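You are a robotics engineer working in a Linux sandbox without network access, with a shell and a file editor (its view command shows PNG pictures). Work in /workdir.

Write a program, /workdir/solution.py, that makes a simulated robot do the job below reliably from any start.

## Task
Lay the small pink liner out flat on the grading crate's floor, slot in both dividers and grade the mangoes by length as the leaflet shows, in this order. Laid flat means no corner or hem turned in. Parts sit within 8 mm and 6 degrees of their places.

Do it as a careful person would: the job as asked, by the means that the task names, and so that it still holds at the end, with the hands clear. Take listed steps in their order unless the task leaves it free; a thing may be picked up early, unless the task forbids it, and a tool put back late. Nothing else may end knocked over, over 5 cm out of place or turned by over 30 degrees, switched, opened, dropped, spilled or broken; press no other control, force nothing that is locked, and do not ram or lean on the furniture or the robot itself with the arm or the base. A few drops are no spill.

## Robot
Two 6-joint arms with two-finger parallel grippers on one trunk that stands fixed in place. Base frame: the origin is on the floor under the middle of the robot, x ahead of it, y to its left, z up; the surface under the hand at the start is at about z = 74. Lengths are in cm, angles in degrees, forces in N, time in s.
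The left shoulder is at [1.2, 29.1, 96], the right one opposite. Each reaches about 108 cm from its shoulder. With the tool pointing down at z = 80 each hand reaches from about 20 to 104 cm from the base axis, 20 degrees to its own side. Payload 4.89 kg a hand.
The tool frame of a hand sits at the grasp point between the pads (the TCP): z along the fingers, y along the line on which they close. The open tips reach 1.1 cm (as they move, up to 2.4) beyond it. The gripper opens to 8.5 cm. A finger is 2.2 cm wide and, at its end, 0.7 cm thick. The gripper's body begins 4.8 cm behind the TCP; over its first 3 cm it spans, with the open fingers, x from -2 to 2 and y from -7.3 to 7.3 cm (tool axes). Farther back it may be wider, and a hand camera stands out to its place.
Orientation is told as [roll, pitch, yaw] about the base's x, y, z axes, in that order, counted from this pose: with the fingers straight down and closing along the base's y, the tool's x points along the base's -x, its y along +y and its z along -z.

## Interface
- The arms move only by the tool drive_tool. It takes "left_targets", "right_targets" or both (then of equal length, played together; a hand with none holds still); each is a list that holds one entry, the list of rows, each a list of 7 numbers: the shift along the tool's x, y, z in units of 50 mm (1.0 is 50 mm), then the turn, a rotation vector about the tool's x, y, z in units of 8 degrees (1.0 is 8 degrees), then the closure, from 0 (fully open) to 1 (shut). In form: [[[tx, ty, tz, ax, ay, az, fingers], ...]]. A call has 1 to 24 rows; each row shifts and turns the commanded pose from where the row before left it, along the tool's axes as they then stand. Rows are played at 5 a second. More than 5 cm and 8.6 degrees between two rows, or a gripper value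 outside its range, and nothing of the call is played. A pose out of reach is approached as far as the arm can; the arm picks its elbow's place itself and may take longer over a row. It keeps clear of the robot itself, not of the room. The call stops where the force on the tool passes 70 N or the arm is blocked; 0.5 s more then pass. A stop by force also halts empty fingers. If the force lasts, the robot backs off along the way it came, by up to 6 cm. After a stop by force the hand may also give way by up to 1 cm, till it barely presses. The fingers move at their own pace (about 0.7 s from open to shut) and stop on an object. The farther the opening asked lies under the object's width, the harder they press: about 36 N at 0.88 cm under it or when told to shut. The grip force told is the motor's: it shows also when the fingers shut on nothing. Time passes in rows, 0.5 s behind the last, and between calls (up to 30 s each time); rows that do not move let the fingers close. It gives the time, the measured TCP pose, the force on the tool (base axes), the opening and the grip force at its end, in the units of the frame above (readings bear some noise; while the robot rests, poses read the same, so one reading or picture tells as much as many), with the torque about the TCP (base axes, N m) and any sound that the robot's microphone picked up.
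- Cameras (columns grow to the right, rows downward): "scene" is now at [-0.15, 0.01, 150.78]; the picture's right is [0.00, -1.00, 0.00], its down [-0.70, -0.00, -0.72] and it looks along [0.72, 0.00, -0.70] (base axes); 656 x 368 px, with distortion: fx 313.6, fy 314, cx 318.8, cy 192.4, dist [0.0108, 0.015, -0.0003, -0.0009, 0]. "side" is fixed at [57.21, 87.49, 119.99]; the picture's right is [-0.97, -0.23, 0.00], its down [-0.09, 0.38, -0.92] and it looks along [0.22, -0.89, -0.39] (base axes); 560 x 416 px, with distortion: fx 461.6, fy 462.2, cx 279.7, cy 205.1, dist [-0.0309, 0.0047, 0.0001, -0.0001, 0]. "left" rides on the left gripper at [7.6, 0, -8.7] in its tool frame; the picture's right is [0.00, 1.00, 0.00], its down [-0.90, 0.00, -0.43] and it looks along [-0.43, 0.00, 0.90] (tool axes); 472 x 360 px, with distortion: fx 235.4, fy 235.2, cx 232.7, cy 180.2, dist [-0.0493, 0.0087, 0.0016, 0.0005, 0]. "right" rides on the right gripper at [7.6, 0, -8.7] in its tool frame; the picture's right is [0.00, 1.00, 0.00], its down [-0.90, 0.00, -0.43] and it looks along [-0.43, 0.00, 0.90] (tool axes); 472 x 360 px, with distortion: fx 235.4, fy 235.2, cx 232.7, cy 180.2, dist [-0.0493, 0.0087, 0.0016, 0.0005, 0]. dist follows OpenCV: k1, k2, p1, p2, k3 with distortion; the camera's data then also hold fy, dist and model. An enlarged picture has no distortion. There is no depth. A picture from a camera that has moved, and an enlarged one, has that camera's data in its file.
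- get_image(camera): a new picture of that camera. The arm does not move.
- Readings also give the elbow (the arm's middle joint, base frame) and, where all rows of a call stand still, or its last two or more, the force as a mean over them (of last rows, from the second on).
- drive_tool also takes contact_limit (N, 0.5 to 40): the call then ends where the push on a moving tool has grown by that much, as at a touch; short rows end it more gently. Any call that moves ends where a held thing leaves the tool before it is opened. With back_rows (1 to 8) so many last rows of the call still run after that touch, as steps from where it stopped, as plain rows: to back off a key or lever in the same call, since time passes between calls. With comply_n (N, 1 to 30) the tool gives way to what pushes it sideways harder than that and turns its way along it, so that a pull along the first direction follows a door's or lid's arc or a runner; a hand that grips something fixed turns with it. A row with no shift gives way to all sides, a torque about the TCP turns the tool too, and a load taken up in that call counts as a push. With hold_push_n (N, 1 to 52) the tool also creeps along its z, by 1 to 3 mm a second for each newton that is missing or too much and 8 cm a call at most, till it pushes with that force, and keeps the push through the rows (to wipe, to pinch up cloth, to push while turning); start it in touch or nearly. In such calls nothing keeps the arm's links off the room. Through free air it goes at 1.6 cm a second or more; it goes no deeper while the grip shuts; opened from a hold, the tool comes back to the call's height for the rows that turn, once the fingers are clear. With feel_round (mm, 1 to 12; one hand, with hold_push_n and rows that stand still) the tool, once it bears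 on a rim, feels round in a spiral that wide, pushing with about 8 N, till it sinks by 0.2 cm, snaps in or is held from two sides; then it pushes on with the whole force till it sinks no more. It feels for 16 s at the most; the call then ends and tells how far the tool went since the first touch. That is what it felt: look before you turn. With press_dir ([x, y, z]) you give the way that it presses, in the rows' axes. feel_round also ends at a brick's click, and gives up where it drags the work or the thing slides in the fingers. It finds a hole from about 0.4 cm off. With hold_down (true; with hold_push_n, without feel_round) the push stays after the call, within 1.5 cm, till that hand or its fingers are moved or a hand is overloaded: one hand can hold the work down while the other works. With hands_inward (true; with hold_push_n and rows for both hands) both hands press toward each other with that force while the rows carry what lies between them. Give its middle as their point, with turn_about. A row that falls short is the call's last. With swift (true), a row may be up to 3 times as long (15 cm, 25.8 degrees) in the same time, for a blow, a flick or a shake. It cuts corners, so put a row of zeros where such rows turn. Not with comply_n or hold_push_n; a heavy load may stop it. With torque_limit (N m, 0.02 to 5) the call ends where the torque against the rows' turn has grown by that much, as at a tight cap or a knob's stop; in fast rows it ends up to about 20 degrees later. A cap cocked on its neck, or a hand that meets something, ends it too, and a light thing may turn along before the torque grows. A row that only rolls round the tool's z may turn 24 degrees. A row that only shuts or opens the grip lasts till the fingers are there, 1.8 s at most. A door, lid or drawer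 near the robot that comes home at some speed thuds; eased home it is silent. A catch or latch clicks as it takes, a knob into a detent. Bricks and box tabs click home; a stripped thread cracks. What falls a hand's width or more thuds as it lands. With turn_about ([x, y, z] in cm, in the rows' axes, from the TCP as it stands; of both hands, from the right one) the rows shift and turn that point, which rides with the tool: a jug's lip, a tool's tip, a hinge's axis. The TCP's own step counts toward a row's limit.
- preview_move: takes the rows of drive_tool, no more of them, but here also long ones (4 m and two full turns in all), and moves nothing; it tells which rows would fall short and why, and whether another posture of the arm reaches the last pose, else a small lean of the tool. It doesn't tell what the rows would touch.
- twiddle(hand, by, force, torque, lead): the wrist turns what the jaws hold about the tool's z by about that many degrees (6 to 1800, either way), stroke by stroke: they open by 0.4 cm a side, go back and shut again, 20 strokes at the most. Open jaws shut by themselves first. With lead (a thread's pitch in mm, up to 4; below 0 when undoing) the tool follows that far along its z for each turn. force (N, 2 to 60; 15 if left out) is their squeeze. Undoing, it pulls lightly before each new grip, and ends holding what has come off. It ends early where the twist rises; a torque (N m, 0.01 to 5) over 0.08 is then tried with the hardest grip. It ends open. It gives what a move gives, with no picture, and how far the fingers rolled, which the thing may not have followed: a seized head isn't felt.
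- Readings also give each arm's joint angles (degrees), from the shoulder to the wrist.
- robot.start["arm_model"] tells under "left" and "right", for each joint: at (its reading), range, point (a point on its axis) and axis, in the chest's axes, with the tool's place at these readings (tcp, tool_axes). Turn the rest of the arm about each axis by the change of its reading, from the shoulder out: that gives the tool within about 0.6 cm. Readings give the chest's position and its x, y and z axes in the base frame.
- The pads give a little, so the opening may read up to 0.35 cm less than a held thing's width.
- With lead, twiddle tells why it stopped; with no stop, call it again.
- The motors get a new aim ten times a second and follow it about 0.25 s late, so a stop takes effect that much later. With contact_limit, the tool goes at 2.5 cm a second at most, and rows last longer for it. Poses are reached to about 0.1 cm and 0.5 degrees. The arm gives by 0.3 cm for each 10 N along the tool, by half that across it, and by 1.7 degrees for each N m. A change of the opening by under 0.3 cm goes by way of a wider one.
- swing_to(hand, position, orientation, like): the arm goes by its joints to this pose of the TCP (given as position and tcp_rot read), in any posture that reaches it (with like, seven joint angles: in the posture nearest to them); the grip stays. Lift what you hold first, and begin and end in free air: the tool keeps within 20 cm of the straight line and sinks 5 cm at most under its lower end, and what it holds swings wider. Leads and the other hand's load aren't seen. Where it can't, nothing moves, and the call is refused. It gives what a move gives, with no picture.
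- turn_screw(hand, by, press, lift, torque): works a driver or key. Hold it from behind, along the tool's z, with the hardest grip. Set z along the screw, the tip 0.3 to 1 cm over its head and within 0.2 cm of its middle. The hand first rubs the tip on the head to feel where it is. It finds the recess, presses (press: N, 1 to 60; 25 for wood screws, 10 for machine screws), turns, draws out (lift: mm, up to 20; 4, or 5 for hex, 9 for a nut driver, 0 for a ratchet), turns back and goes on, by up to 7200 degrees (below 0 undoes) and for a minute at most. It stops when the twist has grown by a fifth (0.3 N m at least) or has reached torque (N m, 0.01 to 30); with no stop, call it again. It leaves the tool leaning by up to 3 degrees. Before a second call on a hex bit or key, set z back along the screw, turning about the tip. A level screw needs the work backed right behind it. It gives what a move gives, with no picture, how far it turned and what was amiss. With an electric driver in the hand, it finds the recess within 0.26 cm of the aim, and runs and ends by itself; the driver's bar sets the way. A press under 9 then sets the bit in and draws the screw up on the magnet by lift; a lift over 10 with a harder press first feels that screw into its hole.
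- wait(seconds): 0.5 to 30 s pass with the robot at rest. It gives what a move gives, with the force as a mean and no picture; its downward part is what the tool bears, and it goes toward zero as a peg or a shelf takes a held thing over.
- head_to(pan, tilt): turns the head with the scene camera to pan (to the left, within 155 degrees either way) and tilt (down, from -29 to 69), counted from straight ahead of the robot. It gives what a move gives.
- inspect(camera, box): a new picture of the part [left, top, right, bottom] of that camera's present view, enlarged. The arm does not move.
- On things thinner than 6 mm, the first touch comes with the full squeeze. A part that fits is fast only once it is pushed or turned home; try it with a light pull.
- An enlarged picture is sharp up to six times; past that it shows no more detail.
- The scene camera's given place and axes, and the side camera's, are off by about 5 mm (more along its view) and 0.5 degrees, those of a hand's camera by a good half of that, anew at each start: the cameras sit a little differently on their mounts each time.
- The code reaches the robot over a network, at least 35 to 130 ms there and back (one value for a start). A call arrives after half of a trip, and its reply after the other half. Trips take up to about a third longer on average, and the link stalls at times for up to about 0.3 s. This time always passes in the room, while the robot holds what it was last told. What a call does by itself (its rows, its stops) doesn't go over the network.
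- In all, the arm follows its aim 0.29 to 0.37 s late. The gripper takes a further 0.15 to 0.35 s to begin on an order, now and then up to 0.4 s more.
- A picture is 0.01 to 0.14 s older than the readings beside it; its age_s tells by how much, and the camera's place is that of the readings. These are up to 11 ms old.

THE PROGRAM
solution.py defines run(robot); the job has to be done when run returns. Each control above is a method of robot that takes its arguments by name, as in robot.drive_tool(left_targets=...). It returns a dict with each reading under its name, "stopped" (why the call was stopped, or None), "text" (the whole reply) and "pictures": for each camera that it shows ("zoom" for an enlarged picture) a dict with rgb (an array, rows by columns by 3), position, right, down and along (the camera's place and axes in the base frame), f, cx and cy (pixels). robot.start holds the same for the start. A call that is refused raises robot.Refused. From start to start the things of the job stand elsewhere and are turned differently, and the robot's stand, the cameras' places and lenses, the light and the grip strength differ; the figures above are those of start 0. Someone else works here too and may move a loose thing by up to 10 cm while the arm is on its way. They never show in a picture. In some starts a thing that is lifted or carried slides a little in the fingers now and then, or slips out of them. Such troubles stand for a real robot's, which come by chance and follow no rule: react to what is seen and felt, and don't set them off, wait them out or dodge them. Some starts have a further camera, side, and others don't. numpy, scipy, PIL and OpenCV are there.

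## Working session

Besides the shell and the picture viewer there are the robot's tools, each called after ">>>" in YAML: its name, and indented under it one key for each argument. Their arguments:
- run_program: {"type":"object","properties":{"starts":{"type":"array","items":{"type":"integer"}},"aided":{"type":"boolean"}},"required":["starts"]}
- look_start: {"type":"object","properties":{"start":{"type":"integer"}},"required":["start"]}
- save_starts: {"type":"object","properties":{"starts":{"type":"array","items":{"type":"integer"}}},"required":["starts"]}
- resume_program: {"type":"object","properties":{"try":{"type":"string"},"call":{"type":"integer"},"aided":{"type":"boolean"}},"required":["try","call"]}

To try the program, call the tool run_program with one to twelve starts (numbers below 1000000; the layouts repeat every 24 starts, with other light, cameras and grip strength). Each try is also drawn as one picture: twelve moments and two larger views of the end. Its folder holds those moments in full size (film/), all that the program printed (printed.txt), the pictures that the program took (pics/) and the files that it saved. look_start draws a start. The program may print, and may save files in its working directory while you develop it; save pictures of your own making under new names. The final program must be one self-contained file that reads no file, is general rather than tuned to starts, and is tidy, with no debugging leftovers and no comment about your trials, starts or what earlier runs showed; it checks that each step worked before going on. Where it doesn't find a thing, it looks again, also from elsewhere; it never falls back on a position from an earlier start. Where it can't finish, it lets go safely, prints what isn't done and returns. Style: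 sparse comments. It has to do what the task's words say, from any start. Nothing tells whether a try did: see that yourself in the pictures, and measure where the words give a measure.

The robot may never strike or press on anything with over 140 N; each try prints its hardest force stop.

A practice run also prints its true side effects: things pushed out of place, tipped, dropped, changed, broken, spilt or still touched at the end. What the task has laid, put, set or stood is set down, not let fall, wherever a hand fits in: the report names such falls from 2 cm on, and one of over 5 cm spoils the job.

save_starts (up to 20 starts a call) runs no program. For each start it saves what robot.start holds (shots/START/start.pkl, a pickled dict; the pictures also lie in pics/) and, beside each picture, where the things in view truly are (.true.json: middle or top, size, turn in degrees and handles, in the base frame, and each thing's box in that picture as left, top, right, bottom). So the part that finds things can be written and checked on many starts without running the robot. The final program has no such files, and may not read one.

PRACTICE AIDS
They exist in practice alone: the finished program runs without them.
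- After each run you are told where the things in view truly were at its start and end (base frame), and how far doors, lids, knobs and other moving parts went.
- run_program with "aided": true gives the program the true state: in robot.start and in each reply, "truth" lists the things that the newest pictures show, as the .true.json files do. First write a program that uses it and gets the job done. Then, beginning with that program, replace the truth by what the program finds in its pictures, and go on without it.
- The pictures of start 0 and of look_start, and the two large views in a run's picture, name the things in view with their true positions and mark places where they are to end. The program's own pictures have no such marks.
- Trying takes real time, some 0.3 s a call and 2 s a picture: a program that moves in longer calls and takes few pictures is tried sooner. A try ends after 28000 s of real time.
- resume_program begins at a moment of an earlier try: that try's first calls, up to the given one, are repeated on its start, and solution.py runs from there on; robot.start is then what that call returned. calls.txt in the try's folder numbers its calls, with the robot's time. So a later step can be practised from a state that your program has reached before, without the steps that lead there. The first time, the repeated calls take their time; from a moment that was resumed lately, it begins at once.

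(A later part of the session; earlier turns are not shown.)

View /workdir/dev/m.png

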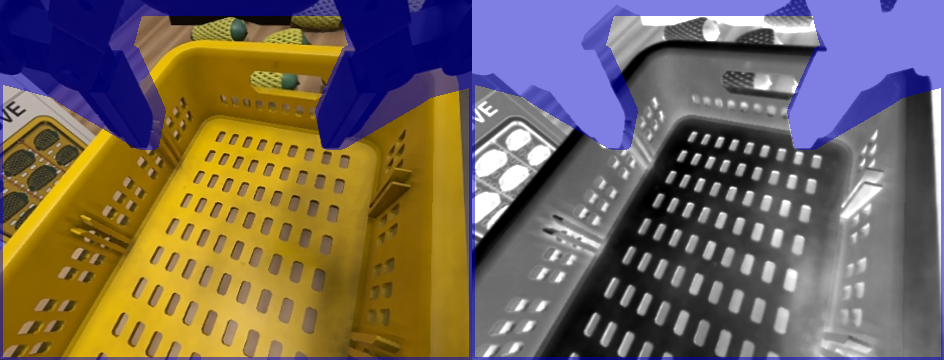

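```bash
cd /workdir; ls; ls dev; wc dev/q*.py dev/dbg.py; cat dev/q1.py
```

```text
__pycache__
dev
pics
runs
shots
solution.py
start0
aid.py
ba.py
base.py
build.sh
cal0_right.npy
dbg.py
dry.py
ds.py
e1.py
e2.py
e3.py
ed.py
exp.py
g.py
g2.py
g3.py
g4.py
jumps.py
lg.py
m.png
m2.png
mg.pkl
mont.py
mounts.pkl
p1.py
p2a.py
p2b.py
p3.py
pr.sh
q1.py
q2.py
q3.py
sheet0.png
sheet1.png
sum.py
t_all.py
t_all2.py
t_cal.py
t_crate.py
t_div.py
t_held.py
t_lin.py
t_lin2.py
t_mango.py
t_mango2.py
t_shape.py
t_x.py
tr.py
util.py
vt.py
which.py
  504  2575 20722 dev/q1.py
  360  2244 18573 dev/q2.py
  359  1789 17103 dev/q3.py
   96   728  5866 dev/dbg.py
 1319  7336 62264 total
"""Line the grading crate, slot in its two dividers and grade nine mangoes by length.

Lengths are in cm, angles in degrees; poses are 4x4 matrices in the base frame.
The crate's own x runs from the bay of the long mangoes to that of the short ones.
"""
from dataclasses import dataclass, field
from itertools import chain, product

import cv2
import numpy as np
from scipy.optimize import least_squares
from scipy.spatial.transform import Rotation

TABLE, FLOOR, RIM = 74.0, 74.8, 85.0
LINER = (33.0, 21.0)
DIVIDER = (23.6, 0.4, 9.4)
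SLOTS = (-3.85, 7.9)
IN_HOLDER, SEATED = 79.1, 79.55
ROWS = (-7.5, 7.7, 0.1)

FULL_OPENING = 8.54
DIVIDER_OPENING = 2.4
SPAN = 80.6
CLEAR = RIM + 7.0
CAMERA = np.array([7.6, 0.0, -8.7])
DOWN = np.diag([-1.0, 1.0, -1.0])
UP = np.array([0.0, 0.0, 1.0])
SHOULDER = {'left': np.array([6.0, 42.0, 96.0]), 'right': np.array([6.0, -42.0, 96.0])}
REST = {'left': (58.0, 42.0, 105.0), 'right': (52.0, -48.0, 105.0)}
OTHER = {'left': 'right', 'right': 'left'}


@dataclass(frozen=True)
class Grade:
    name: str
    length: float
    width: float
    height: float
    middle: float
    bay: float


GRADES = (Grade('long', 12.2, 5.8, 5.3, 2.5, -10.85),
          Grade('medium', 10.2, 5.3, 4.9, 2.3, 2.0),
          Grade('short', 8.3, 4.8, 4.5, 2.1, 12.9))


@dataclass(eq=False)
class Mango:
    grade: Grade
    pose: np.ndarray
    side: int = 1


class Trouble(Exception):
    """A step cannot be finished."""


# ---------------------------------------------------------------- geometry

def turned(axes, angles):
    return Rotation.from_euler(axes, angles, degrees=True).as_matrix()


def frame(position=(0, 0, 0), rotation=np.eye(3)):
    pose = np.eye(4)
    pose[:3, :3], pose[:3, 3] = rotation, position
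    return pose


def level(x=0.0, y=0.0, z=0.0, yaw=0.0):
    return frame((x, y, z), turned('z', yaw))


def tool(position, roll=0.0, pitch=0.0, yaw=0.0):
    return frame(position, turned('xyz', (roll, pitch, yaw)) @ DOWN)


def shifted(pose, by):
    return frame(pose[:3, 3] + by, pose[:3, :3])


def at_height(pose, z):
    return shifted(pose, (z - pose[2, 3]) * UP)


def place(pose, points):
    return np.asarray(points) @ pose[:3, :3].T + pose[:3, 3]


def local(pose, points):
    return (np.asarray(points) - pose[:3, 3]) @ pose[:3, :3]


def wrap(angle, period=360.0):
    return (angle + period / 2) % period - period / 2


def yaw_of(pose):
    return np.degrees(np.arctan2(pose[1, 0], pose[0, 0]))


def facing(pose, yaw):
    """The pose, turned half round if that brings it nearer to the yaw."""
    return pose if abs(wrap(yaw_of(pose) - yaw)) <= 90 else pose @ level(yaw=180)


def apart(a, b):
    return np.hypot(*(a[:2, 3] - b[:2, 3]))


def agree(a, b, shift, turn):
    return apart(a, b) < shift and abs(wrap(yaw_of(a) - yaw_of(b))) < turn


def unit(v):
    return v / np.linalg.norm(v, axis=-1, keepdims=True)


def box(length, width, height=0.0):
    return np.array(list(product((-0.5, 0.5), repeat=3))) * (length, width, height)


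# ---------------------------------------------------------------- reach

def arm_state(hand, poses):
    """Shoulder-to-wrist distance, heading of the arm and angle of the last joint."""
    axis = poses[..., :3, 2]
    wrist = poses[..., :3, 3] - 24.21 * axis - SHOULDER[hand]
    offset = np.arcsin(np.minimum(1.0, 13.35 / np.hypot(wrist[..., 0], wrist[..., 1])))
    heading = np.arctan2(wrist[..., 1], wrist[..., 0]) + np.sign(SHOULDER[hand][1]) * offset
    cos, sin = np.cos(heading), np.sin(heading)
    link = unit(np.cross(axis, np.stack([-sin, cos, 0 * sin], -1)))
    joint = wrist - 10.0 * link
    span = np.hypot(joint[..., 0] * cos + joint[..., 1] * sin, joint[..., 2])
    last = np.arctan2(-(poses[..., :3, 1] * link).sum(-1), -(poses[..., :3, 0] * link).sum(-1))
    return span, np.degrees(heading), np.degrees(last)


def reachable(hand, poses):
    span, _, last = arm_state(hand, poses)
    return (span < SPAN) & (np.abs(last) < 170)


def homeward(hand, point):
    return unit((SHOULDER[hand] - point) * (1, 1, 0))


def raised(hand, pose):
    """The pose at travelling height, drawn in toward the shoulder if it is out of reach there."""
    pose = at_height(pose, max(pose[2, 3], CLEAR))
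    return shifted(pose, 1.1 * max(0.0, arm_state(hand, pose)[0] - SPAN) * homeward(hand, pose[:3, 3]))


def leaning(position, lean, twist):
    """Tool pose turned about the vertical and then leant over by a horizontal rotation vector."""
    return frame(position, Rotation.from_rotvec((*lean, 0), degrees=True).as_matrix() @ turned('z', twist) @ DOWN)


def unwound(hand, pose):
    """Position, lean and twist of a tool pose, the twist within the wrist's own range."""
    lean = np.cross(pose[:3, 2], UP)[:2]
    lean = lean * np.degrees(np.arccos(min(1.0, -pose[2, 2]))) / max(np.linalg.norm(lean), 1e-9)
    twist = yaw_of(DOWN @ leaning((0, 0, 0), lean, 0)[:3, :3].T @ pose[:3, :3] @ DOWN)
    _, heading, last = arm_state(hand, pose)
    return np.r_[pose[:3, 3], lean, heading + last + wrap(twist - heading - last)]


def view_pose(hand, target, distance, yaws, back, least_lean=0):
    """A reachable pose that aims the hand's camera at the target, leaning back no more than it must."""
    for lean, yaw in product(range(least_lean, 70, 3), yaws):
        tipped = Rotation.from_rotvec(lean * np.cross(UP, back), degrees=True).as_matrix()
        rotation = tipped @ turned('yz', (12, yaw)) @ DOWN
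        pose = frame(target + distance * tipped @ UP - rotation @ CAMERA, rotation)
        pose = at_height(pose, max(pose[2, 3], CLEAR - 1))
        if reachable(hand, pose):
            return pose
    return None


# ---------------------------------------------------------------- clearance

def fingertip(opening):
    """How far the fingers reach beyond the tool point."""
    return np.sqrt(5.75 ** 2 - (opening / 2 - 0.57) ** 2) - 3.3


def finger_outline(opening):
    """Half depth, y and z along the outside of a finger, from its tip to its knuckle."""
    pad, tip, shut = opening / 2, fingertip(opening), 1 - opening / FULL_OPENING
    finger = [(1.1, pad + out, tip - up) for out, up in ((0, 0), (0.75, 0), (1.0, 1), (1.3, 2))]
    finger += [(1.5, pad + 2.1, tip - 3.5)]
    joint, knuckle = (1.9, pad + 3.15, tip - 4.8), (1.9, 6.8 - 0.7 * shut ** 2, 2.4 * shut - 9.2)
    return np.vstack([finger, np.linspace(joint, knuckle, 4)])


def hand_points(opening):
    points = [(k * half, side * y, z) for half, y, z in finger_outline(opening)
              for k in (-1, 0, 1) for side in (-1, 1)]
    points += [(3.75 * np.cos(a), 3.75 * np.sin(a), z)
               for a in np.linspace(0, 2 * np.pi, 16, endpoint=False) for z in (-7, -10)]
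    points += list(product((-5.9, -4.8, 6.3, 7.4, 8.5, 9.5), (-1.4, 1.4), (-8.4,)))
    points += list(product((-5.9, 9.5), (-1.4, 1.4), (-10, -12)))
    return np.array(points)


def rounded_distance(x, y, half_x, half_y, radius):
    dx, dy = np.abs(x) - half_x + radius, np.abs(y) - half_y + radius
    return np.hypot(np.maximum(dx, 0), np.maximum(dy, 0)) + np.minimum(np.maximum(dx, dy), 0) - radius


def crate_distance(crate, points):
    x, y, z = np.moveaxis(local(crate, points), -1, 0)
    flare = 0.07 * (np.minimum(z, RIM) - RIM)
    inside = rounded_distance(x, y, 18.4 + flare, 12.7 + flare, 2.9)
    outside = rounded_distance(x, y, 20.2, 14.5, 4.4)
    side, above = np.maximum(-inside, outside), z - RIM
    wall = np.hypot(np.maximum(side, 0), np.maximum(above, 0)) + np.minimum(np.maximum(side, above), 0)
    return np.minimum(wall, np.maximum(outside, z - FLOOR))


def divider_distance(pose, points):
    d = np.abs(local(pose, points)) - np.array(DIVIDER) / 2 - (0, 0.25, 0)
    return np.linalg.norm(np.maximum(d, 0), axis=-1) + np.minimum(d.max(-1), 0)


def mango_distance(mango, points):
    grade = mango.grade
    x, y, z = np.moveaxis(local(mango.pose, points), -1, 0)
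    x = np.maximum(np.abs(x) - (grade.length - grade.width) / 2, 0)
    return np.sqrt(x ** 2 + y ** 2 + z ** 2) - grade.width / 2


@dataclass
class Scene:
    """What is known to stand on the table."""
    crate: np.ndarray = None
    slotted: list = field(default_factory=list)
    spare: list = field(default_factory=list)
    mangoes: list = field(default_factory=list)
    spots: list = field(default_factory=list)

    def slot(self, x):
        return self.crate @ level(x, 0, SEATED, 90)

    def berth(self, grade, row):
        return self.crate @ level(grade.bay, row, FLOOR + grade.middle)

    def in_crate(self, pose):
        x, y, _ = local(self.crate, pose[:3, 3])
        return abs(x) < 20.2 and abs(y) < 14.5

    def of(self, grade):
        return [mango for mango in self.mangoes if mango.grade is grade]

    def move_crate(self, pose):
        for mango in self.mangoes:
            if self.in_crate(mango.pose):
                mango.pose = pose @ np.linalg.inv(self.crate) @ mango.pose
        self.crate = pose

    def around(self, pose, without=None):
        """The part of the scene that a hand at the pose could touch."""
        return Scene(self.crate, [x for x in self.slotted if apart(self.slot(x), pose) < 29],
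                     [divider for divider in self.spare if apart(divider, pose) < 29],
                     [mango for mango in self.mangoes if mango is not without and apart(mango.pose, pose) < 19])

    def distance(self, points):
        found = [points[..., 2] - TABLE, crate_distance(self.crate, points)]
        found += [divider_distance(pose, points) for pose in chain(map(self.slot, self.slotted), self.spare)]
        found += [mango_distance(mango, points) for mango in self.mangoes]
        return np.min(found, axis=0)


def way_out(poses):
    """Upward direction that keeps the open pads sliding in their own plane."""
    across = poses[..., :3, 1]
    return unit(UP - across[..., 2:] * across)


def clearances(hand, poses, opening, scene, top):
    """Least gap around the open hand at each pose and on its way up to the top; -1 where out of reach."""
    above = poses.copy()
    above[:, 2, 3] = top
    gaps = np.where(reachable(hand, poses) & reachable(hand, above), np.inf, -1.0)
    shape, outward = hand_points(opening), way_out(poses)
    for lift, along in ((0, UP), (2, outward), (4.5, outward), (2.5, UP), (5, UP)):
        live = gaps > -0.3
        if live.any():
            origins = (poses[:, :3, 3] + lift * along)[live]
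            points = shape @ poses[live, :3, :3].transpose(0, 2, 1) + origins[:, None]
            gaps[live] = np.minimum(gaps[live], scene.distance(points).min(1))
    return gaps


# ---------------------------------------------------------------- planning

@dataclass
class Hop:
    """One pick and place; the grasp is the tool's pose in the carried thing's frame."""
    value: float
    hand: str
    grasp: np.ndarray
    goal: np.ndarray


def best_of(options):
    return max(options, key=lambda hop: hop.value)


def best_hop(hand, grasps, costs, gaps, source, goal):
    wrist = np.abs(arm_state(hand, source @ grasps)[2]) + np.abs(arm_state(hand, goal @ grasps)[2])
    values = np.minimum(gaps, 0.5) + 4 * np.minimum(gaps - 0.25, 0) - 0.75 - costs - 0.0003 * wrist
    values[gaps <= -0.3] = -np.inf
    return Hop(values.max(), hand, grasps[values.argmax()], goal)


def divider_hop(scene, hand, source, slot):
    options = list(product((0, 180), range(-25, 26, 5), range(-4, 5)))
    grasps = np.array([frame((along, 0, DIVIDER[2] / 2 - 0.4), turned('yz', (pitch, flip)) @ DOWN)
                       for flip, pitch, along in options])
    costs = np.array([0.006 * abs(pitch) + 0.04 * abs(along) for _, pitch, along in options])
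    taking, *putting = [clearances(hand, pose @ grasps, DIVIDER_OPENING, scene, CLEAR + 4.5)
                        for pose in (source, scene.slot(slot), scene.slot(slot) @ level(yaw=180))]
    return best_of(best_hop(hand, grasps, costs, np.minimum(taking, gaps), source, scene.slot(slot) @ level(yaw=turn))
                   for gaps, turn in zip(putting, (0, 180)))


class MangoPlanner:
    """Finds how to bring a mango to its row, by way of the bay's middle or a free spot if need be."""

    def __init__(self, scene, mango, setbacks=0):
        self.scene, self.mango, self.known = scene, mango, {}
        options = [option for option in product((0, 180), range(-24, 25, 4), range(-54, 55, 6), (1.4, 1.0, 0.6))
                   if abs(option[1]) + abs(option[2]) < 64]
        flip, roll, pitch, depth = np.transpose(options)
        self.grasps = np.tile(np.eye(4), (len(options), 1, 1))
        self.grasps[:, :3, :3] = turned('yxz', np.c_[pitch, roll, flip]) @ DOWN
        self.grasps[:, :3, 3] = (depth - fingertip(mango.grade.width - 0.3))[:, None] * self.grasps[:, :3, 2]
        self.costs = 0.004 * (np.abs(roll) + np.abs(pitch)) + 0.15 * (1.4 - depth) ** 2
        self.costs += 0.2 * setbacks * np.random.default_rng(setbacks).random(len(options))

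    def opening(self, pose):
        return self.mango.grade.width + (0.5 if self.scene.in_crate(pose) else 1.0)

    def gaps(self, hand, pose):
        key = hand, pose.tobytes()
            top = CLEAR if self.scene.in_crate(pose) else RIM
            self.known[key] = clearances(hand, pose @ self.grasps, self.opening(pose),
                                         self.scene.around(pose, self.mango), top)

    def first_hop(self, *goals):
        """The first of the hops through these poses, valued for them all."""
        hops = []
        for source, goal in zip((self.mango.pose, *goals), goals):
            hops.append(best_of(best_hop(hand, self.grasps, self.costs + 0.05 * (hand == 'left'),
                                         np.minimum(self.gaps(hand, source), self.gaps(hand, goal)), source, goal)
                                for hand in SHOULDER))
        hops[0].value = sum(hop.value for hop in hops)
        return hops[0]

    def room(self, pose):
        grade = self.mango.grade
        spine = np.outer(np.linspace(-0.5, 0.5, 5), (grade.length - grade.width, 0, 0))
        others = self.scene.around(pose, self.mango)
        return others.distance(place(at_height(pose, FLOOR + 4), spine)).min() - grade.width / 2

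    def free_spots(self):
        for turn in (0, 60, -60, 120, -120):
            poses = [level(*spot, TABLE + self.mango.grade.middle, yaw_of(self.mango.pose) + turn)
                     for spot in self.scene.spots]
            yield from (pose for pose in sorted(poses, key=self.room)[-2:] if self.room(pose) > 0.6)

    def plan(self, row):
        """The next hop toward a row, or out of the way if there is no row."""
        hops = [Hop(-np.inf, 'right', None, None)]
        if row is None:
            hop = best_of(hops + [self.first_hop(spot) for spot in self.free_spots()])
            hop.value -= 2
            return hop
        goal, stage = (self.scene.berth(self.mango.grade, y) for y in (row, 0.55 * row))
        ways = [(goal,), (stage, goal)] if abs(row) > 1 and apart(self.mango.pose, stage) > 1.5 else [(goal,)]
        ways = [way for way in ways if min(map(self.room, way)) > 0]
        hops += [self.first_hop(*way) for way in ways]
        if best_of(hops).value < -0.9:
            hops += [self.first_hop(spot, *way) for spot, way in product(self.free_spots(), ways)]
        return best_of(hops)


def next_moves(scene, grade):
    """(mango, row) pairs to choose from for this grade's bay; none when it is filled."""
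    inside = [mango for mango in scene.of(grade) if scene.in_crate(mango.pose)]
    outside = [mango for mango in scene.of(grade) if mango not in inside]
    shift, turn = (0.45, 3.5) if outside else (0.6, 4.5)
    sitting = {mango: row for mango, row in product(inside, ROWS)
               if agree(mango.pose, scene.berth(grade, row), shift, turn)}
    rows = [row for row in ROWS if row not in sitting.values()]
    # The side rows go first, while the hand has room to lean over the middle.
    rows = [row for row in rows if abs(row) > 1] or rows
    moves = list(product([mango for mango in inside if mango not in sitting] or outside, rows))
    return moves and moves + [(mango, None) for mango in inside if abs(sitting.get(mango, 0)) < 1]


# ---------------------------------------------------------------- arms

class Arms:
    def __init__(self, robot):
        self.robot, self.state = robot, robot.start
        self.asked = {hand: min(self.width(hand), FULL_OPENING) for hand in SHOULDER}

    def pose(self, hand):
        return tool(self.state[hand + '_position'], *self.state[hand + '_tcp_rot'])

    def width(self, hand):
        return self.state[hand + '_gripper_width']

    def squeeze(self, hand):
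        return self.state[hand + '_gripper_force']

    def holds(self, hand):
        return self.squeeze(hand) > 1.5 and self.width(hand) > 0.08

    def miss(self, hand, goal):
        return np.linalg.norm(self.pose(hand)[:3, 3] - goal[:3, 3])

    def stations(self, hand, way, step, turn):
        here, opening, stations = self.pose(hand), self.asked[hand], []
        for leg in way:
            goal, wanted, least = (*leg, 1)[:3] if isinstance(leg, tuple) else (leg, None, 1)
            goal = here if goal is None else goal
            opening = opening if wanted is None else wanted
            start, end = unwound(hand, here), unwound(hand, goal)
            count = max(least, np.linalg.norm((end - start)[:3]) / step, np.linalg.norm((end - start)[3:]) / turn)
            stations += [(leaning(v[:3], v[3:5], v[5]), opening)
                         for v in np.linspace(start, end, int(np.ceil(count)) + 1)[1:]]
            here = goal
        return stations

    def move(self, hand, *way, step=4.0, turn=6.5, **limits):
        """Follow poses or (pose, opening[, least rows]), where None keeps; True unless the arm was stopped."""
        stations = self.stations(hand, way, step, turn)
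        for first in range(0, len(stations), 24):
            here, rows = self.pose(hand), []
            for pose, opening in stations[first:first + 24]:
                change = np.linalg.inv(here) @ pose
                shift, spin = change[:3, 3], Rotation.from_matrix(change[:3, :3]).as_rotvec(degrees=True)
                if np.linalg.norm(shift) > 4.99 or np.linalg.norm(spin) > 8.5:
                    return False
                rows.append([float(v) for v in (*shift / 5, *spin / 8, np.clip(1 - opening / FULL_OPENING, 0, 1))])
                here = pose
            self.state = self.robot.drive_tool(**{hand + '_targets': [rows]}, **limits)
            self.asked[hand] = opening
            if self.state['stopped']:
                return False
        return True

    def travel(self, hand, goal, opening=None, step=4.0):
        """Go up, across and down to a pose; True if it was reached."""
        here = self.pose(hand)
        way = [raised(hand, here)] if here[2, 3] < CLEAR - 1.5 else []
        if not self.move(hand, *way, (raised(hand, goal), opening), (goal, None, 2), step=step):
            return False
        if self.miss(hand, goal) > 0.3:
            self.move(hand, (goal, None, 2))
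        return self.miss(hand, goal) < 1.0

    def touch(self, hand, goal, force, step=0.5):
        """Move toward a pose till something is felt; gives the way that is left."""
        self.move(hand, goal, step=step, contact_limit=force)
        return self.miss(hand, goal)

    def grip(self, hand, opening, rows=1):
        openings = np.linspace(self.asked[hand], opening, rows + 1)[1:]
        self.move(hand, *[(None, value) for value in openings], (None, None, 3))

    def grip_softly(self, hand, width):
        """Close on a tender thing just enough to carry it; False if nothing is there."""
        self.grip(hand, width - 0.2, 6)
        for _ in range(3):
            if self.squeeze(hand) < 4.5:
                self.grip(hand, self.asked[hand] - 0.32, 3)
        return self.holds(hand)

    def back_out(self, hand, by=5.0):
        here = self.pose(hand)
        self.move(hand, shifted(here, by * way_out(here)), step=1.5)

    def rest(self, hand):
        if self.miss(hand, tool(REST[hand])) > 1.0:
            self.travel(hand, tool(REST[hand]))

    def make_room(self, hand):
        """Take the other arm away, unless it is well out on its own side."""
        if -45 < self.pose(OTHER[hand])[1, 3] < 28:
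            self.rest(OTHER[hand])

    def let_go(self, hand):
        """Lower whatever the hand holds till it bears, and open."""
        if self.holds(hand):
            self.touch(hand, at_height(self.pose(hand), TABLE + 2.5), 3)
            self.grip(hand, min(self.width(hand) + 1.5, FULL_OPENING), 5)
            self.back_out(hand)
```

```bash
cd /workdir; cat dev/q2.py
```

```text
# ---------------------------------------------------------------- pictures

def ramp(values, low, high):
    return np.clip((values - low) / (high - low), 0, 1)


def colour_maps(rgb):
    """How much each pixel looks like each kind of thing, from 0 to 1."""
    r, g, b = np.moveaxis(rgb / (rgb.max(-1, keepdims=True) + 6), -1, 0)
    skin = ramp(g - r, 0.03, 0.22) * ramp(g - b, -0.05, 0.08)
    net = ramp(g - b, 0.25, 0.48) * ramp(g - r, -0.2, -0.08) * (1 - skin)
    return {'crate': ramp(g - b, 0.25, 0.7) * ramp(g - r, 0.25, 0.1),
            'yellow': ramp(g - b, 0.35, 0.6) * ramp(g - r, 0.0, -0.1),
            'liner': ramp(r - g, 0.18, 0.45) * ramp(b, 0.15, 0.35) * ramp(b - g, -0.4, -0.2),
            'divider': ramp(r - g, 0.22, 0.45) * ramp(g - b, -0.05, 0.15),
            'net': cv2.morphologyEx(net, cv2.MORPH_CLOSE, np.ones((3, 3))),
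            'skin': skin,
            'table': ramp(r - b, 0.15, 0.35),
            'hole': -np.log(np.maximum(2 * rgb[..., 1] - rgb[..., 2], 20))}


class View:
    """An undistorted picture and the pose of its camera."""

    def __init__(self, picture, mount=np.eye(4)):
        self.lens = np.array([[picture['f'], 0, picture['cx']],
                              [0, picture.get('fy', picture['f']), picture['cy']], [0, 0, 1]], float)
        self.given = frame(picture['position'], np.transpose([picture[k] for k in ('right', 'down', 'along')]))
        self.pose = self.given @ mount
        rgb = cv2.undistort(np.ascontiguousarray(picture['rgb']), self.lens,
                            np.array(picture.get('dist', [0] * 5), float))
        self.maps = colour_maps(cv2.GaussianBlur(rgb.astype(np.float32), (0, 0), 0.6))
        self.maps['seen'] = np.pad(np.ones_like(self.maps['hole'][3:-3, 3:-3]), 3)

    @property
    def eye(self):
        return self.pose[:3, 3]

    def project(self, points):
        ahead = local(self.pose, points) @ self.lens.T
        return (ahead[..., :2] / np.maximum(ahead[..., 2:], 0.5)).astype(np.float32)

    def sample(self, name, points):
        pixels = self.project(points)
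        return cv2.remap(self.maps[name], pixels.reshape(len(pixels), -1, 2), None,
                         cv2.INTER_LINEAR).reshape(pixels.shape[:-1])

    def hide(self, points):
        hull = cv2.convexHull(self.project(points).round().astype(np.int32))
        cv2.fillConvexPoly(self.maps['seen'], hull, 0)
        cv2.polylines(self.maps['seen'], [hull], True, 0, 7)

    def hide_hand(self, pose, opening):
        finger = finger_outline(opening)
        linkage = np.vstack([finger[5:], (1.9, opening / 2 + 0.3, finger[4, 2]), (1.9, 0.8, -8)])
        pad = np.vstack([finger[:5], (1.1, opening / 2, finger[4, 2]), (1.1, *finger[5, 1:])])
        palm = np.array([(1.9, 0, -5.5), (1.9, 3, -5.5), (1.9, 3, -8), (1.9, 0, -8)])
        for side, part in product((-1, 1), (pad, linkage, palm)):
            self.hide(place(pose, np.vstack([part * (k, side, 1) for k in (-1, 1)])))

    def outline(self, points, count):
        """Spots along the silhouette of a convex thing, and the outward direction at each."""
        ring = points[cv2.convexHull(self.project(points), returnPoints=False)[:, 0]]
        sides = np.roll(ring, -1, 0) - ring
        normals = np.cross(sides, unit(ring - self.eye))
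        lengths = np.linalg.norm(normals, axis=1)
        shares = np.sqrt(lengths * lengths.mean())
        marks = np.interp((np.arange(count) + 0.5) / count, np.r_[0, np.cumsum(shares)] / shares.sum(),
                          np.arange(len(ring) + 1))
        index = marks.astype(int)
        return ring[index] + (marks - index)[:, None] * sides[index], unit(normals[index])

    def edges(self, name, spots, outward, reach):
        """Offset of the edge at each spot, how clear the edge is, and whether the spot is in sight."""
        offsets = np.linspace(-1.5, 1.5, 37) * reach
        points = spots[:, None] + offsets[:, None] * outward[:, None]
        profile, seen = self.sample(name, points), self.sample('seen', points) > 0.99
        width = int(np.clip(0.35 / (offsets[1] - offsets[0]), 2, 6))
        kernel = np.r_[np.ones(width), 0, -np.ones(width)][None] / width
        drop = (cv2.filter2D(profile, -1, kernel) * cv2.erode(seen.astype(np.uint8), np.ones(kernel.shape)))[:, 6:-6]
        best = (drop * (1 - 0.4 * (offsets[6:-6] / reach) ** 2)).argmax(1)
        near = np.abs(np.arange(25) - best[:, None]) <= 2
        strength = drop[np.arange(len(spots)), best]
        weights = near * np.maximum(drop - 0.7 * strength[:, None], 1e-6)
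        return weights @ offsets[6:-6] / weights.sum(1), strength, seen[:, 12:-12].all(1)


@dataclass
class Fit:
    pose: np.ndarray
    support: float
    in_sight: float


def fit(view, shape, pose, reach=1.5, free=(0, 1, 5)):
    """Move a shape, in the free ones of its six degrees of freedom, onto the edges that a view shows.

    A shape is a list of convex parts: (colour map, points, number of spots on the outline).
    """
    for span in np.geomspace(reach, 0.45, 6):
        found = []
        for name, points, count in shape:
            spots, outward = view.outline(place(pose, points), count)
            found.append((spots, outward, *view.edges(name, spots, outward, span)))
        spots, outward, offsets, strength, seen = map(np.concatenate, zip(*found))
        normals = outward @ pose[:3, :3]
        slopes = np.c_[normals, np.cross(local(pose, spots), normals) / 10][:, free]
        step, trust = np.zeros(6), ramp(strength, 0.15, 0.5)
        for scale in span * np.array([1.0, 0.6, 0.4, 0.4]):
            weighted = slopes.T * trust / (1 + ((offsets - slopes @ step[free,]) / scale) ** 2) ** 2
            step[free,] = np.linalg.solve(weighted @ slopes + 0.1 * np.eye(len(free)), weighted @ offsets)
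        pose = pose @ frame(step[:3], Rotation.from_rotvec(step[3:] / 10).as_matrix())
    pixel = np.linalg.norm(spots - view.eye, axis=1) / view.lens[0, 0]
    votes = trust * np.exp(-((offsets - slopes @ step[free,]) / (0.1 + pixel)) ** 2)
    return Fit(pose, votes[seen].sum() / max(seen.sum(), len(seen) / 3), seen.mean())


def best_fit(view, shape, guesses, **options):
    return max((fit(view, shape, guess, **options) for guess in guesses), key=lambda found: found.support)


def rounded_ring(half_x, half_y, radius, z):
    angles = np.radians(np.add.outer((0, 90, 180, 270), np.linspace(0.1, 89.9, 6)).ravel())
    ring = np.c_[np.cos(angles), np.sin(angles)]
    return np.c_[radius * ring + np.sign(ring) * (half_x - radius, half_y - radius), np.full(len(ring), z)]


HOLE_PITCH = np.array([3.497, 2.072, 0.0])
CRATE_RINGS = ((20.24, 14.52, 4.45, RIM - 0.2), (20.2, 14.5, 4.4, RIM - 1.8), (18.6, 12.9, 3.1, TABLE))
CRATE_SHAPE = [('crate', np.vstack([rounded_ring(*ring) for ring in CRATE_RINGS]), 120)]
LINER_SHAPE = [('liner', box(*LINER), 100)]
DIVIDER_SHAPE = [('divider', box(*DIVIDER), 80)]

# Rough templates: colour maps, height, length, width and how many finds to keep.
CRATE_PATCH = (('yellow', 'liner'), RIM - 2, 40, 29, 2)
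MANGO_PATCH = (('net', 'skin'), FLOOR + 2, 10.5, 4.5, 13)

# Rings along a mango: place, sideways offset and radius, as fractions of its size.
MANGO_RINGS = (('net', 48, ((-0.407, -0.067, 0.233), (-0.317, -0.017, 0.392), (-0.1, 0.015, 0.491),
                            (0.123, 0.015, 0.509), (0.294, -0.028, 0.491), (0.361, -0.04, 0.45))),
               ('skin', 10, ((-0.467, -0.11, 0.075), (-0.417, -0.079, 0.2))),
               ('skin', 16, ((0.367, -0.056, 0.347), (0.428, -0.066, 0.252), (0.48, -0.099, 0.073))))


def mango_shape(grade, side):
    """The net, tip and stem end of a mango that lies on this side (1 or -1)."""
    angles = np.linspace(0, 2 * np.pi, 16, endpoint=False)
    size, shape = (grade.length, side * grade.width, grade.height), []
    for name, count, rings in MANGO_RINGS:
        x, y, radius = np.transpose(rings)[..., None]
        x = x + 0.06 * (side < 0) * (np.abs(np.abs(x) - 0.385) < 0.035)
        across, up = radius * np.cos(angles), radius * np.sin(angles)
        points = np.stack([x + 0.035 * across - 0.14 * x * up, y + across, 0.05 + up], -1)
        shape.append((name, points.reshape(-1, 3) * size, count))
    return shape


def patches(view, names, z, length, width, limit):
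    """Poses, best first, where a rectangle at that height stands out in the named colours."""
    x, y = np.meshgrid(np.arange(40, 135, 0.5), np.arange(-90, 80, 0.5))
    points = np.stack([x, y, np.full_like(x, z)], -1)
    plan = sum(view.sample(name, points) for name in names) * view.sample('seen', points)
    u, v = np.meshgrid(*[np.arange(-int(length * 1.3 + 6), int(length * 1.3 + 6) + 1) / 2] * 2)
    yaws, scores = np.arange(0, 180, 5 if length > 15 else 15), []
    for cos, sin in zip(np.cos(np.radians(yaws)), np.sin(np.radians(yaws))):
        gap = rounded_distance(u * cos + v * sin, v * cos - u * sin, length / 2, width / 2, 0)
        inside, around = ramp(gap, 0.25, -0.25), ramp(np.abs(gap - 1.7), 1.0, 0.5)
        scores.append(cv2.filter2D(plan, -1, inside / inside.sum() - around / around.sum(),
                                   borderType=cv2.BORDER_CONSTANT))
    best, found = np.max(scores, 0), []
    while len(found) < limit and best.max() > 0.25:
        peak = np.unravel_index(best.argmax(), best.shape)
        found.append(level(x[peak], y[peak], z, yaws[np.argmax([score[peak] for score in scores])]))
        along, across, _ = np.moveaxis(np.abs(local(found[-1], points)), -1, 0)
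        best[(along < 0.7 * length) & (across < 0.5 * width + 2)] = 0
    return found


# ---------------------------------------------------------------- recognising

def floor_holes(view, crate):
    """The holes in the crate's floor that a view shows, and the pixels at their middles."""
    cells = np.array(list(product(range(-5, 6), range(-5, 6), [0])))
    inner = np.abs(cells).max(1) < 5
    grid = cells * HOLE_PITCH + (FLOOR + 0.1) * UP
    cross = grid[:, None] + np.array([(0, 0, 0), (0, 0.5, 0), (0, -0.5, 0), (0.5, 0, 0), (-0.5, 0, 0)]) * HOLE_PITCH

    def match(pose):
        points = place(pose, cross)
        contrast = view.sample('hole', points) @ (1, -0.25, -0.25, -0.25, -0.25)
        return ((np.clip(contrast, 0, 0.3) - 0.1) * view.sample('seen', points).min(1)) @ (2 * inner - 1)

    shifts = np.linspace(-1.4, 1.4, 9)
    crate = max((crate @ level(x, y, 0, yaw) for x, y, yaw in product(shifts, shifts, range(-2, 3))), key=match)
    patch = np.array(list(product(np.linspace(-1.5, 1.5, 25), np.linspace(-0.9, 0.9, 19), [0])))
    middles = holes = grid[inner]
    for _ in range(3):
        points = place(crate, middles[:, None] + patch)
        values = view.sample('hole', points)
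        low, high = np.percentile(values, (25, 92), axis=1, keepdims=True)
        weights = ramp((values - low) / (high - low + 1e-3), 0.3, 0.7) + 1e-6
        middles = middles + weights @ patch / weights.sum(1, keepdims=True)
    good = (view.sample('seen', points).min(1) > 0.99) & ((high - low)[:, 0] > 0.12)
    good &= np.linalg.norm(middles - holes, axis=1) < 0.7
    return holes[good], view.project(place(crate, middles[good]))


def calibrate(views, crate):
    """Crate pose and each hand camera's error of mounting, from (hand, view) pairs over the empty crate."""
    found = [floor_holes(view, crate) for _, view in views]
    if sum(len(holes) < 15 for holes, _ in found) > 1:
        return None

    def unpack(values):
        mounts = {hand: frame(v[:3], Rotation.from_rotvec(v[3:], degrees=True).as_matrix())
                  for hand, v in zip(SHOULDER, values[3:].reshape(2, 6))}
        return crate @ level(values[0], values[1], 0, values[2]), mounts

    def errors(values):
        pose, mounts = unpack(values)
        parts = [values[3:] / 0.35]
        for (hand, view), (holes, pixels) in zip(views, found):
            ahead = local(view.given @ mounts[hand], place(pose, holes)) @ view.lens.T
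            parts.append(0.25 * np.arcsinh((ahead[:, :2] / ahead[:, 2:] - pixels).ravel() / 0.3))
        return np.concatenate(parts)

    result = least_squares(errors, np.zeros(15))
    return unpack(result.x) if np.percentile(np.abs(result.fun), 90) < 0.55 else None


def rib_contrast(view, crate):
    """How much the walls vary where the slots' ribs stand if the crate points this way."""
    points = place(crate, [[(slot + x, y, 82.3) for x in np.linspace(-1, 1, 11)]
                           for slot, y in product(SLOTS, (-11.6, 11.6))])
    seen = view.sample('seen', points).min(1) > 0.99
    return view.sample('hole', points).std(1) @ seen / max(seen.sum(), 1)


def see_crate(view, guess):
    guesses = [at_height(pose, 0) @ level(x, y) for pose in patches(view, *CRATE_PATCH)
               for x, y in product((-4, 0, 4), repeat=2)]
    found = best_fit(view, CRATE_SHAPE, [guess] + guesses, reach=2.5)
    return facing(found.pose, yaw_of(guess)) if found.support > 0.4 and found.in_sight > 0.45 else None


def see_flat_liner(view, guess):
    """The liner's pose, if its whole outline lies open at the height of the guess."""
    guesses = [guess] + patches(view, ('liner',), guess[2, 3], *LINER, 1)
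    found = best_fit(view, LINER_SHAPE, guesses, reach=2.5)
    corners = box(LINER[0] - 2, LINER[1] - 2)[[0, 2, 6, 4]]
    hems = place(found.pose, np.linspace(corners, np.roll(corners, 1, 0), 30))
    bare = (view.sample('liner', hems) < 0.25) & (view.sample('seen', hems) > 0.99)
    if found.support > 0.45 and found.in_sight > 0.7 and bare.sum() < 3:
        return facing(found.pose, yaw_of(guess))
    return None


def see_table_edge(view, sheet):
    """A pose on the table's near edge, in front of the sheet and pointing into the table."""
    x, y = np.meshgrid(sheet[0, 3] + np.arange(-36, 0, 0.1), np.linspace(-18, 18, 73))
    points = np.stack([x, y + sheet[1, 3], np.full_like(x, TABLE)], -1)
    seen = cv2.erode(view.sample('seen', points), np.ones((1, 15))) > 0.99
    wood = view.sample('table', points) * (cv2.dilate(view.sample('liner', points), np.ones((3, 9))) < 0.6)
    rise = cv2.filter2D(wood, -1, np.r_[-np.ones(6), 0, np.ones(6)][None] / 6) * seen
    clear = rise.max(1) > 0.4
    xs, ys = x[0, rise.argmax(1)][clear], y[clear, 0]
    near = np.abs(xs - np.median(xs)) < 1 if clear.any() else clear
    if near.sum() < 12:
        return None
    slope, offset = np.polyfit(ys[near], xs[near], 1)
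    return level(offset, sheet[1, 3], TABLE, -np.degrees(np.arctan(slope)))


def see_spare_dividers(view, scene):
    fits = [fit(view, DIVIDER_SHAPE, at_height(pose, IN_HOLDER), 1.2)
            for pose in patches(view, ('divider',), IN_HOLDER + 3.4, 22, 1.0, 6) if not scene.in_crate(pose)]
    found = []
    for one in sorted(fits, key=lambda one: -one.support):
        if one.support > 0.35 and all(abs(local(pose, one.pose[:3, 3])[1]) > 2 for pose in found):
            found.append(one.pose)
    return found


def slot_filled(view, slot):
    """Whether an orange top edge crosses the liner along this slot."""
    points = [[(x, y, DIVIDER[2] / 2) for y in np.linspace(-3.5, 3.5, 71)] for x in np.linspace(-5, 5, 21)]
    bluish = view.sample('hole', place(slot, points))
    beside = np.minimum(np.percentile(bluish[:, :30], 80, axis=1), np.percentile(bluish[:, 41:], 80, axis=1))
    return np.median(beside - bluish[:, 30:41].min(1)) > 0.3


def plain_to_see(view, mango, scene):
    """Whether a view looks steeply and with nothing in between at all of a mango."""
    grade = mango.grade
    rim = place(mango.pose, box(grade.length - 1.5, grade.width - 2)[::2])
    rays = rim + np.linspace(0, 14, 29)[:, None, None] * unit(view.eye - rim)
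    return (unit(view.eye - mango.pose[:3, 3])[2] > 0.83 and view.sample('seen', rim).min() > 0.99
            and Scene(scene.crate, scene.slotted).distance(rays).min() > -0.45)


def see_mangoes(view, scene):
    """The mangoes that a view shows plainly, each with the grade and the lie that suit its outline best."""
    found = []
    for patch in patches(view, *MANGO_PATCH):
        if unit(view.eye - patch[:3, 3])[2] < 0.8:
            continue
        ground = FLOOR if scene.in_crate(patch) else TABLE
        fits = {(grade, side): best_fit(view, mango_shape(grade, side),
                                        [at_height(patch, ground + grade.middle) @ level(yaw=turn) for turn in (0, 180)],
                                        reach=2.0) for grade, side in product(GRADES, (1, -1))}
        (grade, side), best = max(fits.items(), key=lambda item: item[1].support)
        mango = Mango(grade, best.pose, side)
        expected = any(agree(known.pose, mango.pose, 1.5, 15) for known in scene.of(grade))
        if (best.support > (0.36 if expected else 0.46) and plain_to_see(view, mango, scene)
                and all(apart(other.pose, mango.pose) > 3.5 for other in found)):
            found.append(mango)
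    return found


class Eyes:
    """The cameras, and the arms as far as they carry them about."""

    def __init__(self, robot, arms):
        self.robot, self.arms, self.mounts = robot, arms, {}

    def view(self, camera):
        view = View(self.robot.get_image(camera=camera)['pictures'][camera], self.mounts.get(camera, np.eye(4)))
        if camera in SHOULDER:
            view.hide_hand(self.arms.pose(camera), self.arms.width(camera))
        return view

    def view_from(self, hand, pose):
        if pose is not None:
            self.arms.travel(hand, pose, FULL_OPENING)
        return self.view(hand)

    def look(self, hand, target, distance, yaws=(0,)):
        self.arms.make_room(hand)
        return self.view_from(hand, view_pose(hand, target, distance, yaws, homeward(hand, target)))

    def look_sideways(self, hand, target, distance, slant):
        """Look from the hand's own side at what the other hand holds."""
        back = unit(np.array([-slant, np.sign(SHOULDER[hand][1]), 0]))
        yaw = np.degrees(np.arctan2(-back[1], -back[0]))
        return self.view_from(hand, view_pose(hand, target, distance, (yaw, yaw + 180), back, 50))

    def overviews(self):
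        for hand in SHOULDER:
            self.arms.rest(hand)
        self.robot.head_to(pan=0, tilt=45)
        yield self.view('scene')
        for hand, y in (('right', -40), ('right', -5), ('left', 30)):
            yield self.look(hand, np.array([85, y, TABLE]), 48)

    def sightings(self, *template):
        """Rough poses of whatever is like the template, from one overview after another."""
        for view in self.overviews():
            yield from patches(view, *template)
```

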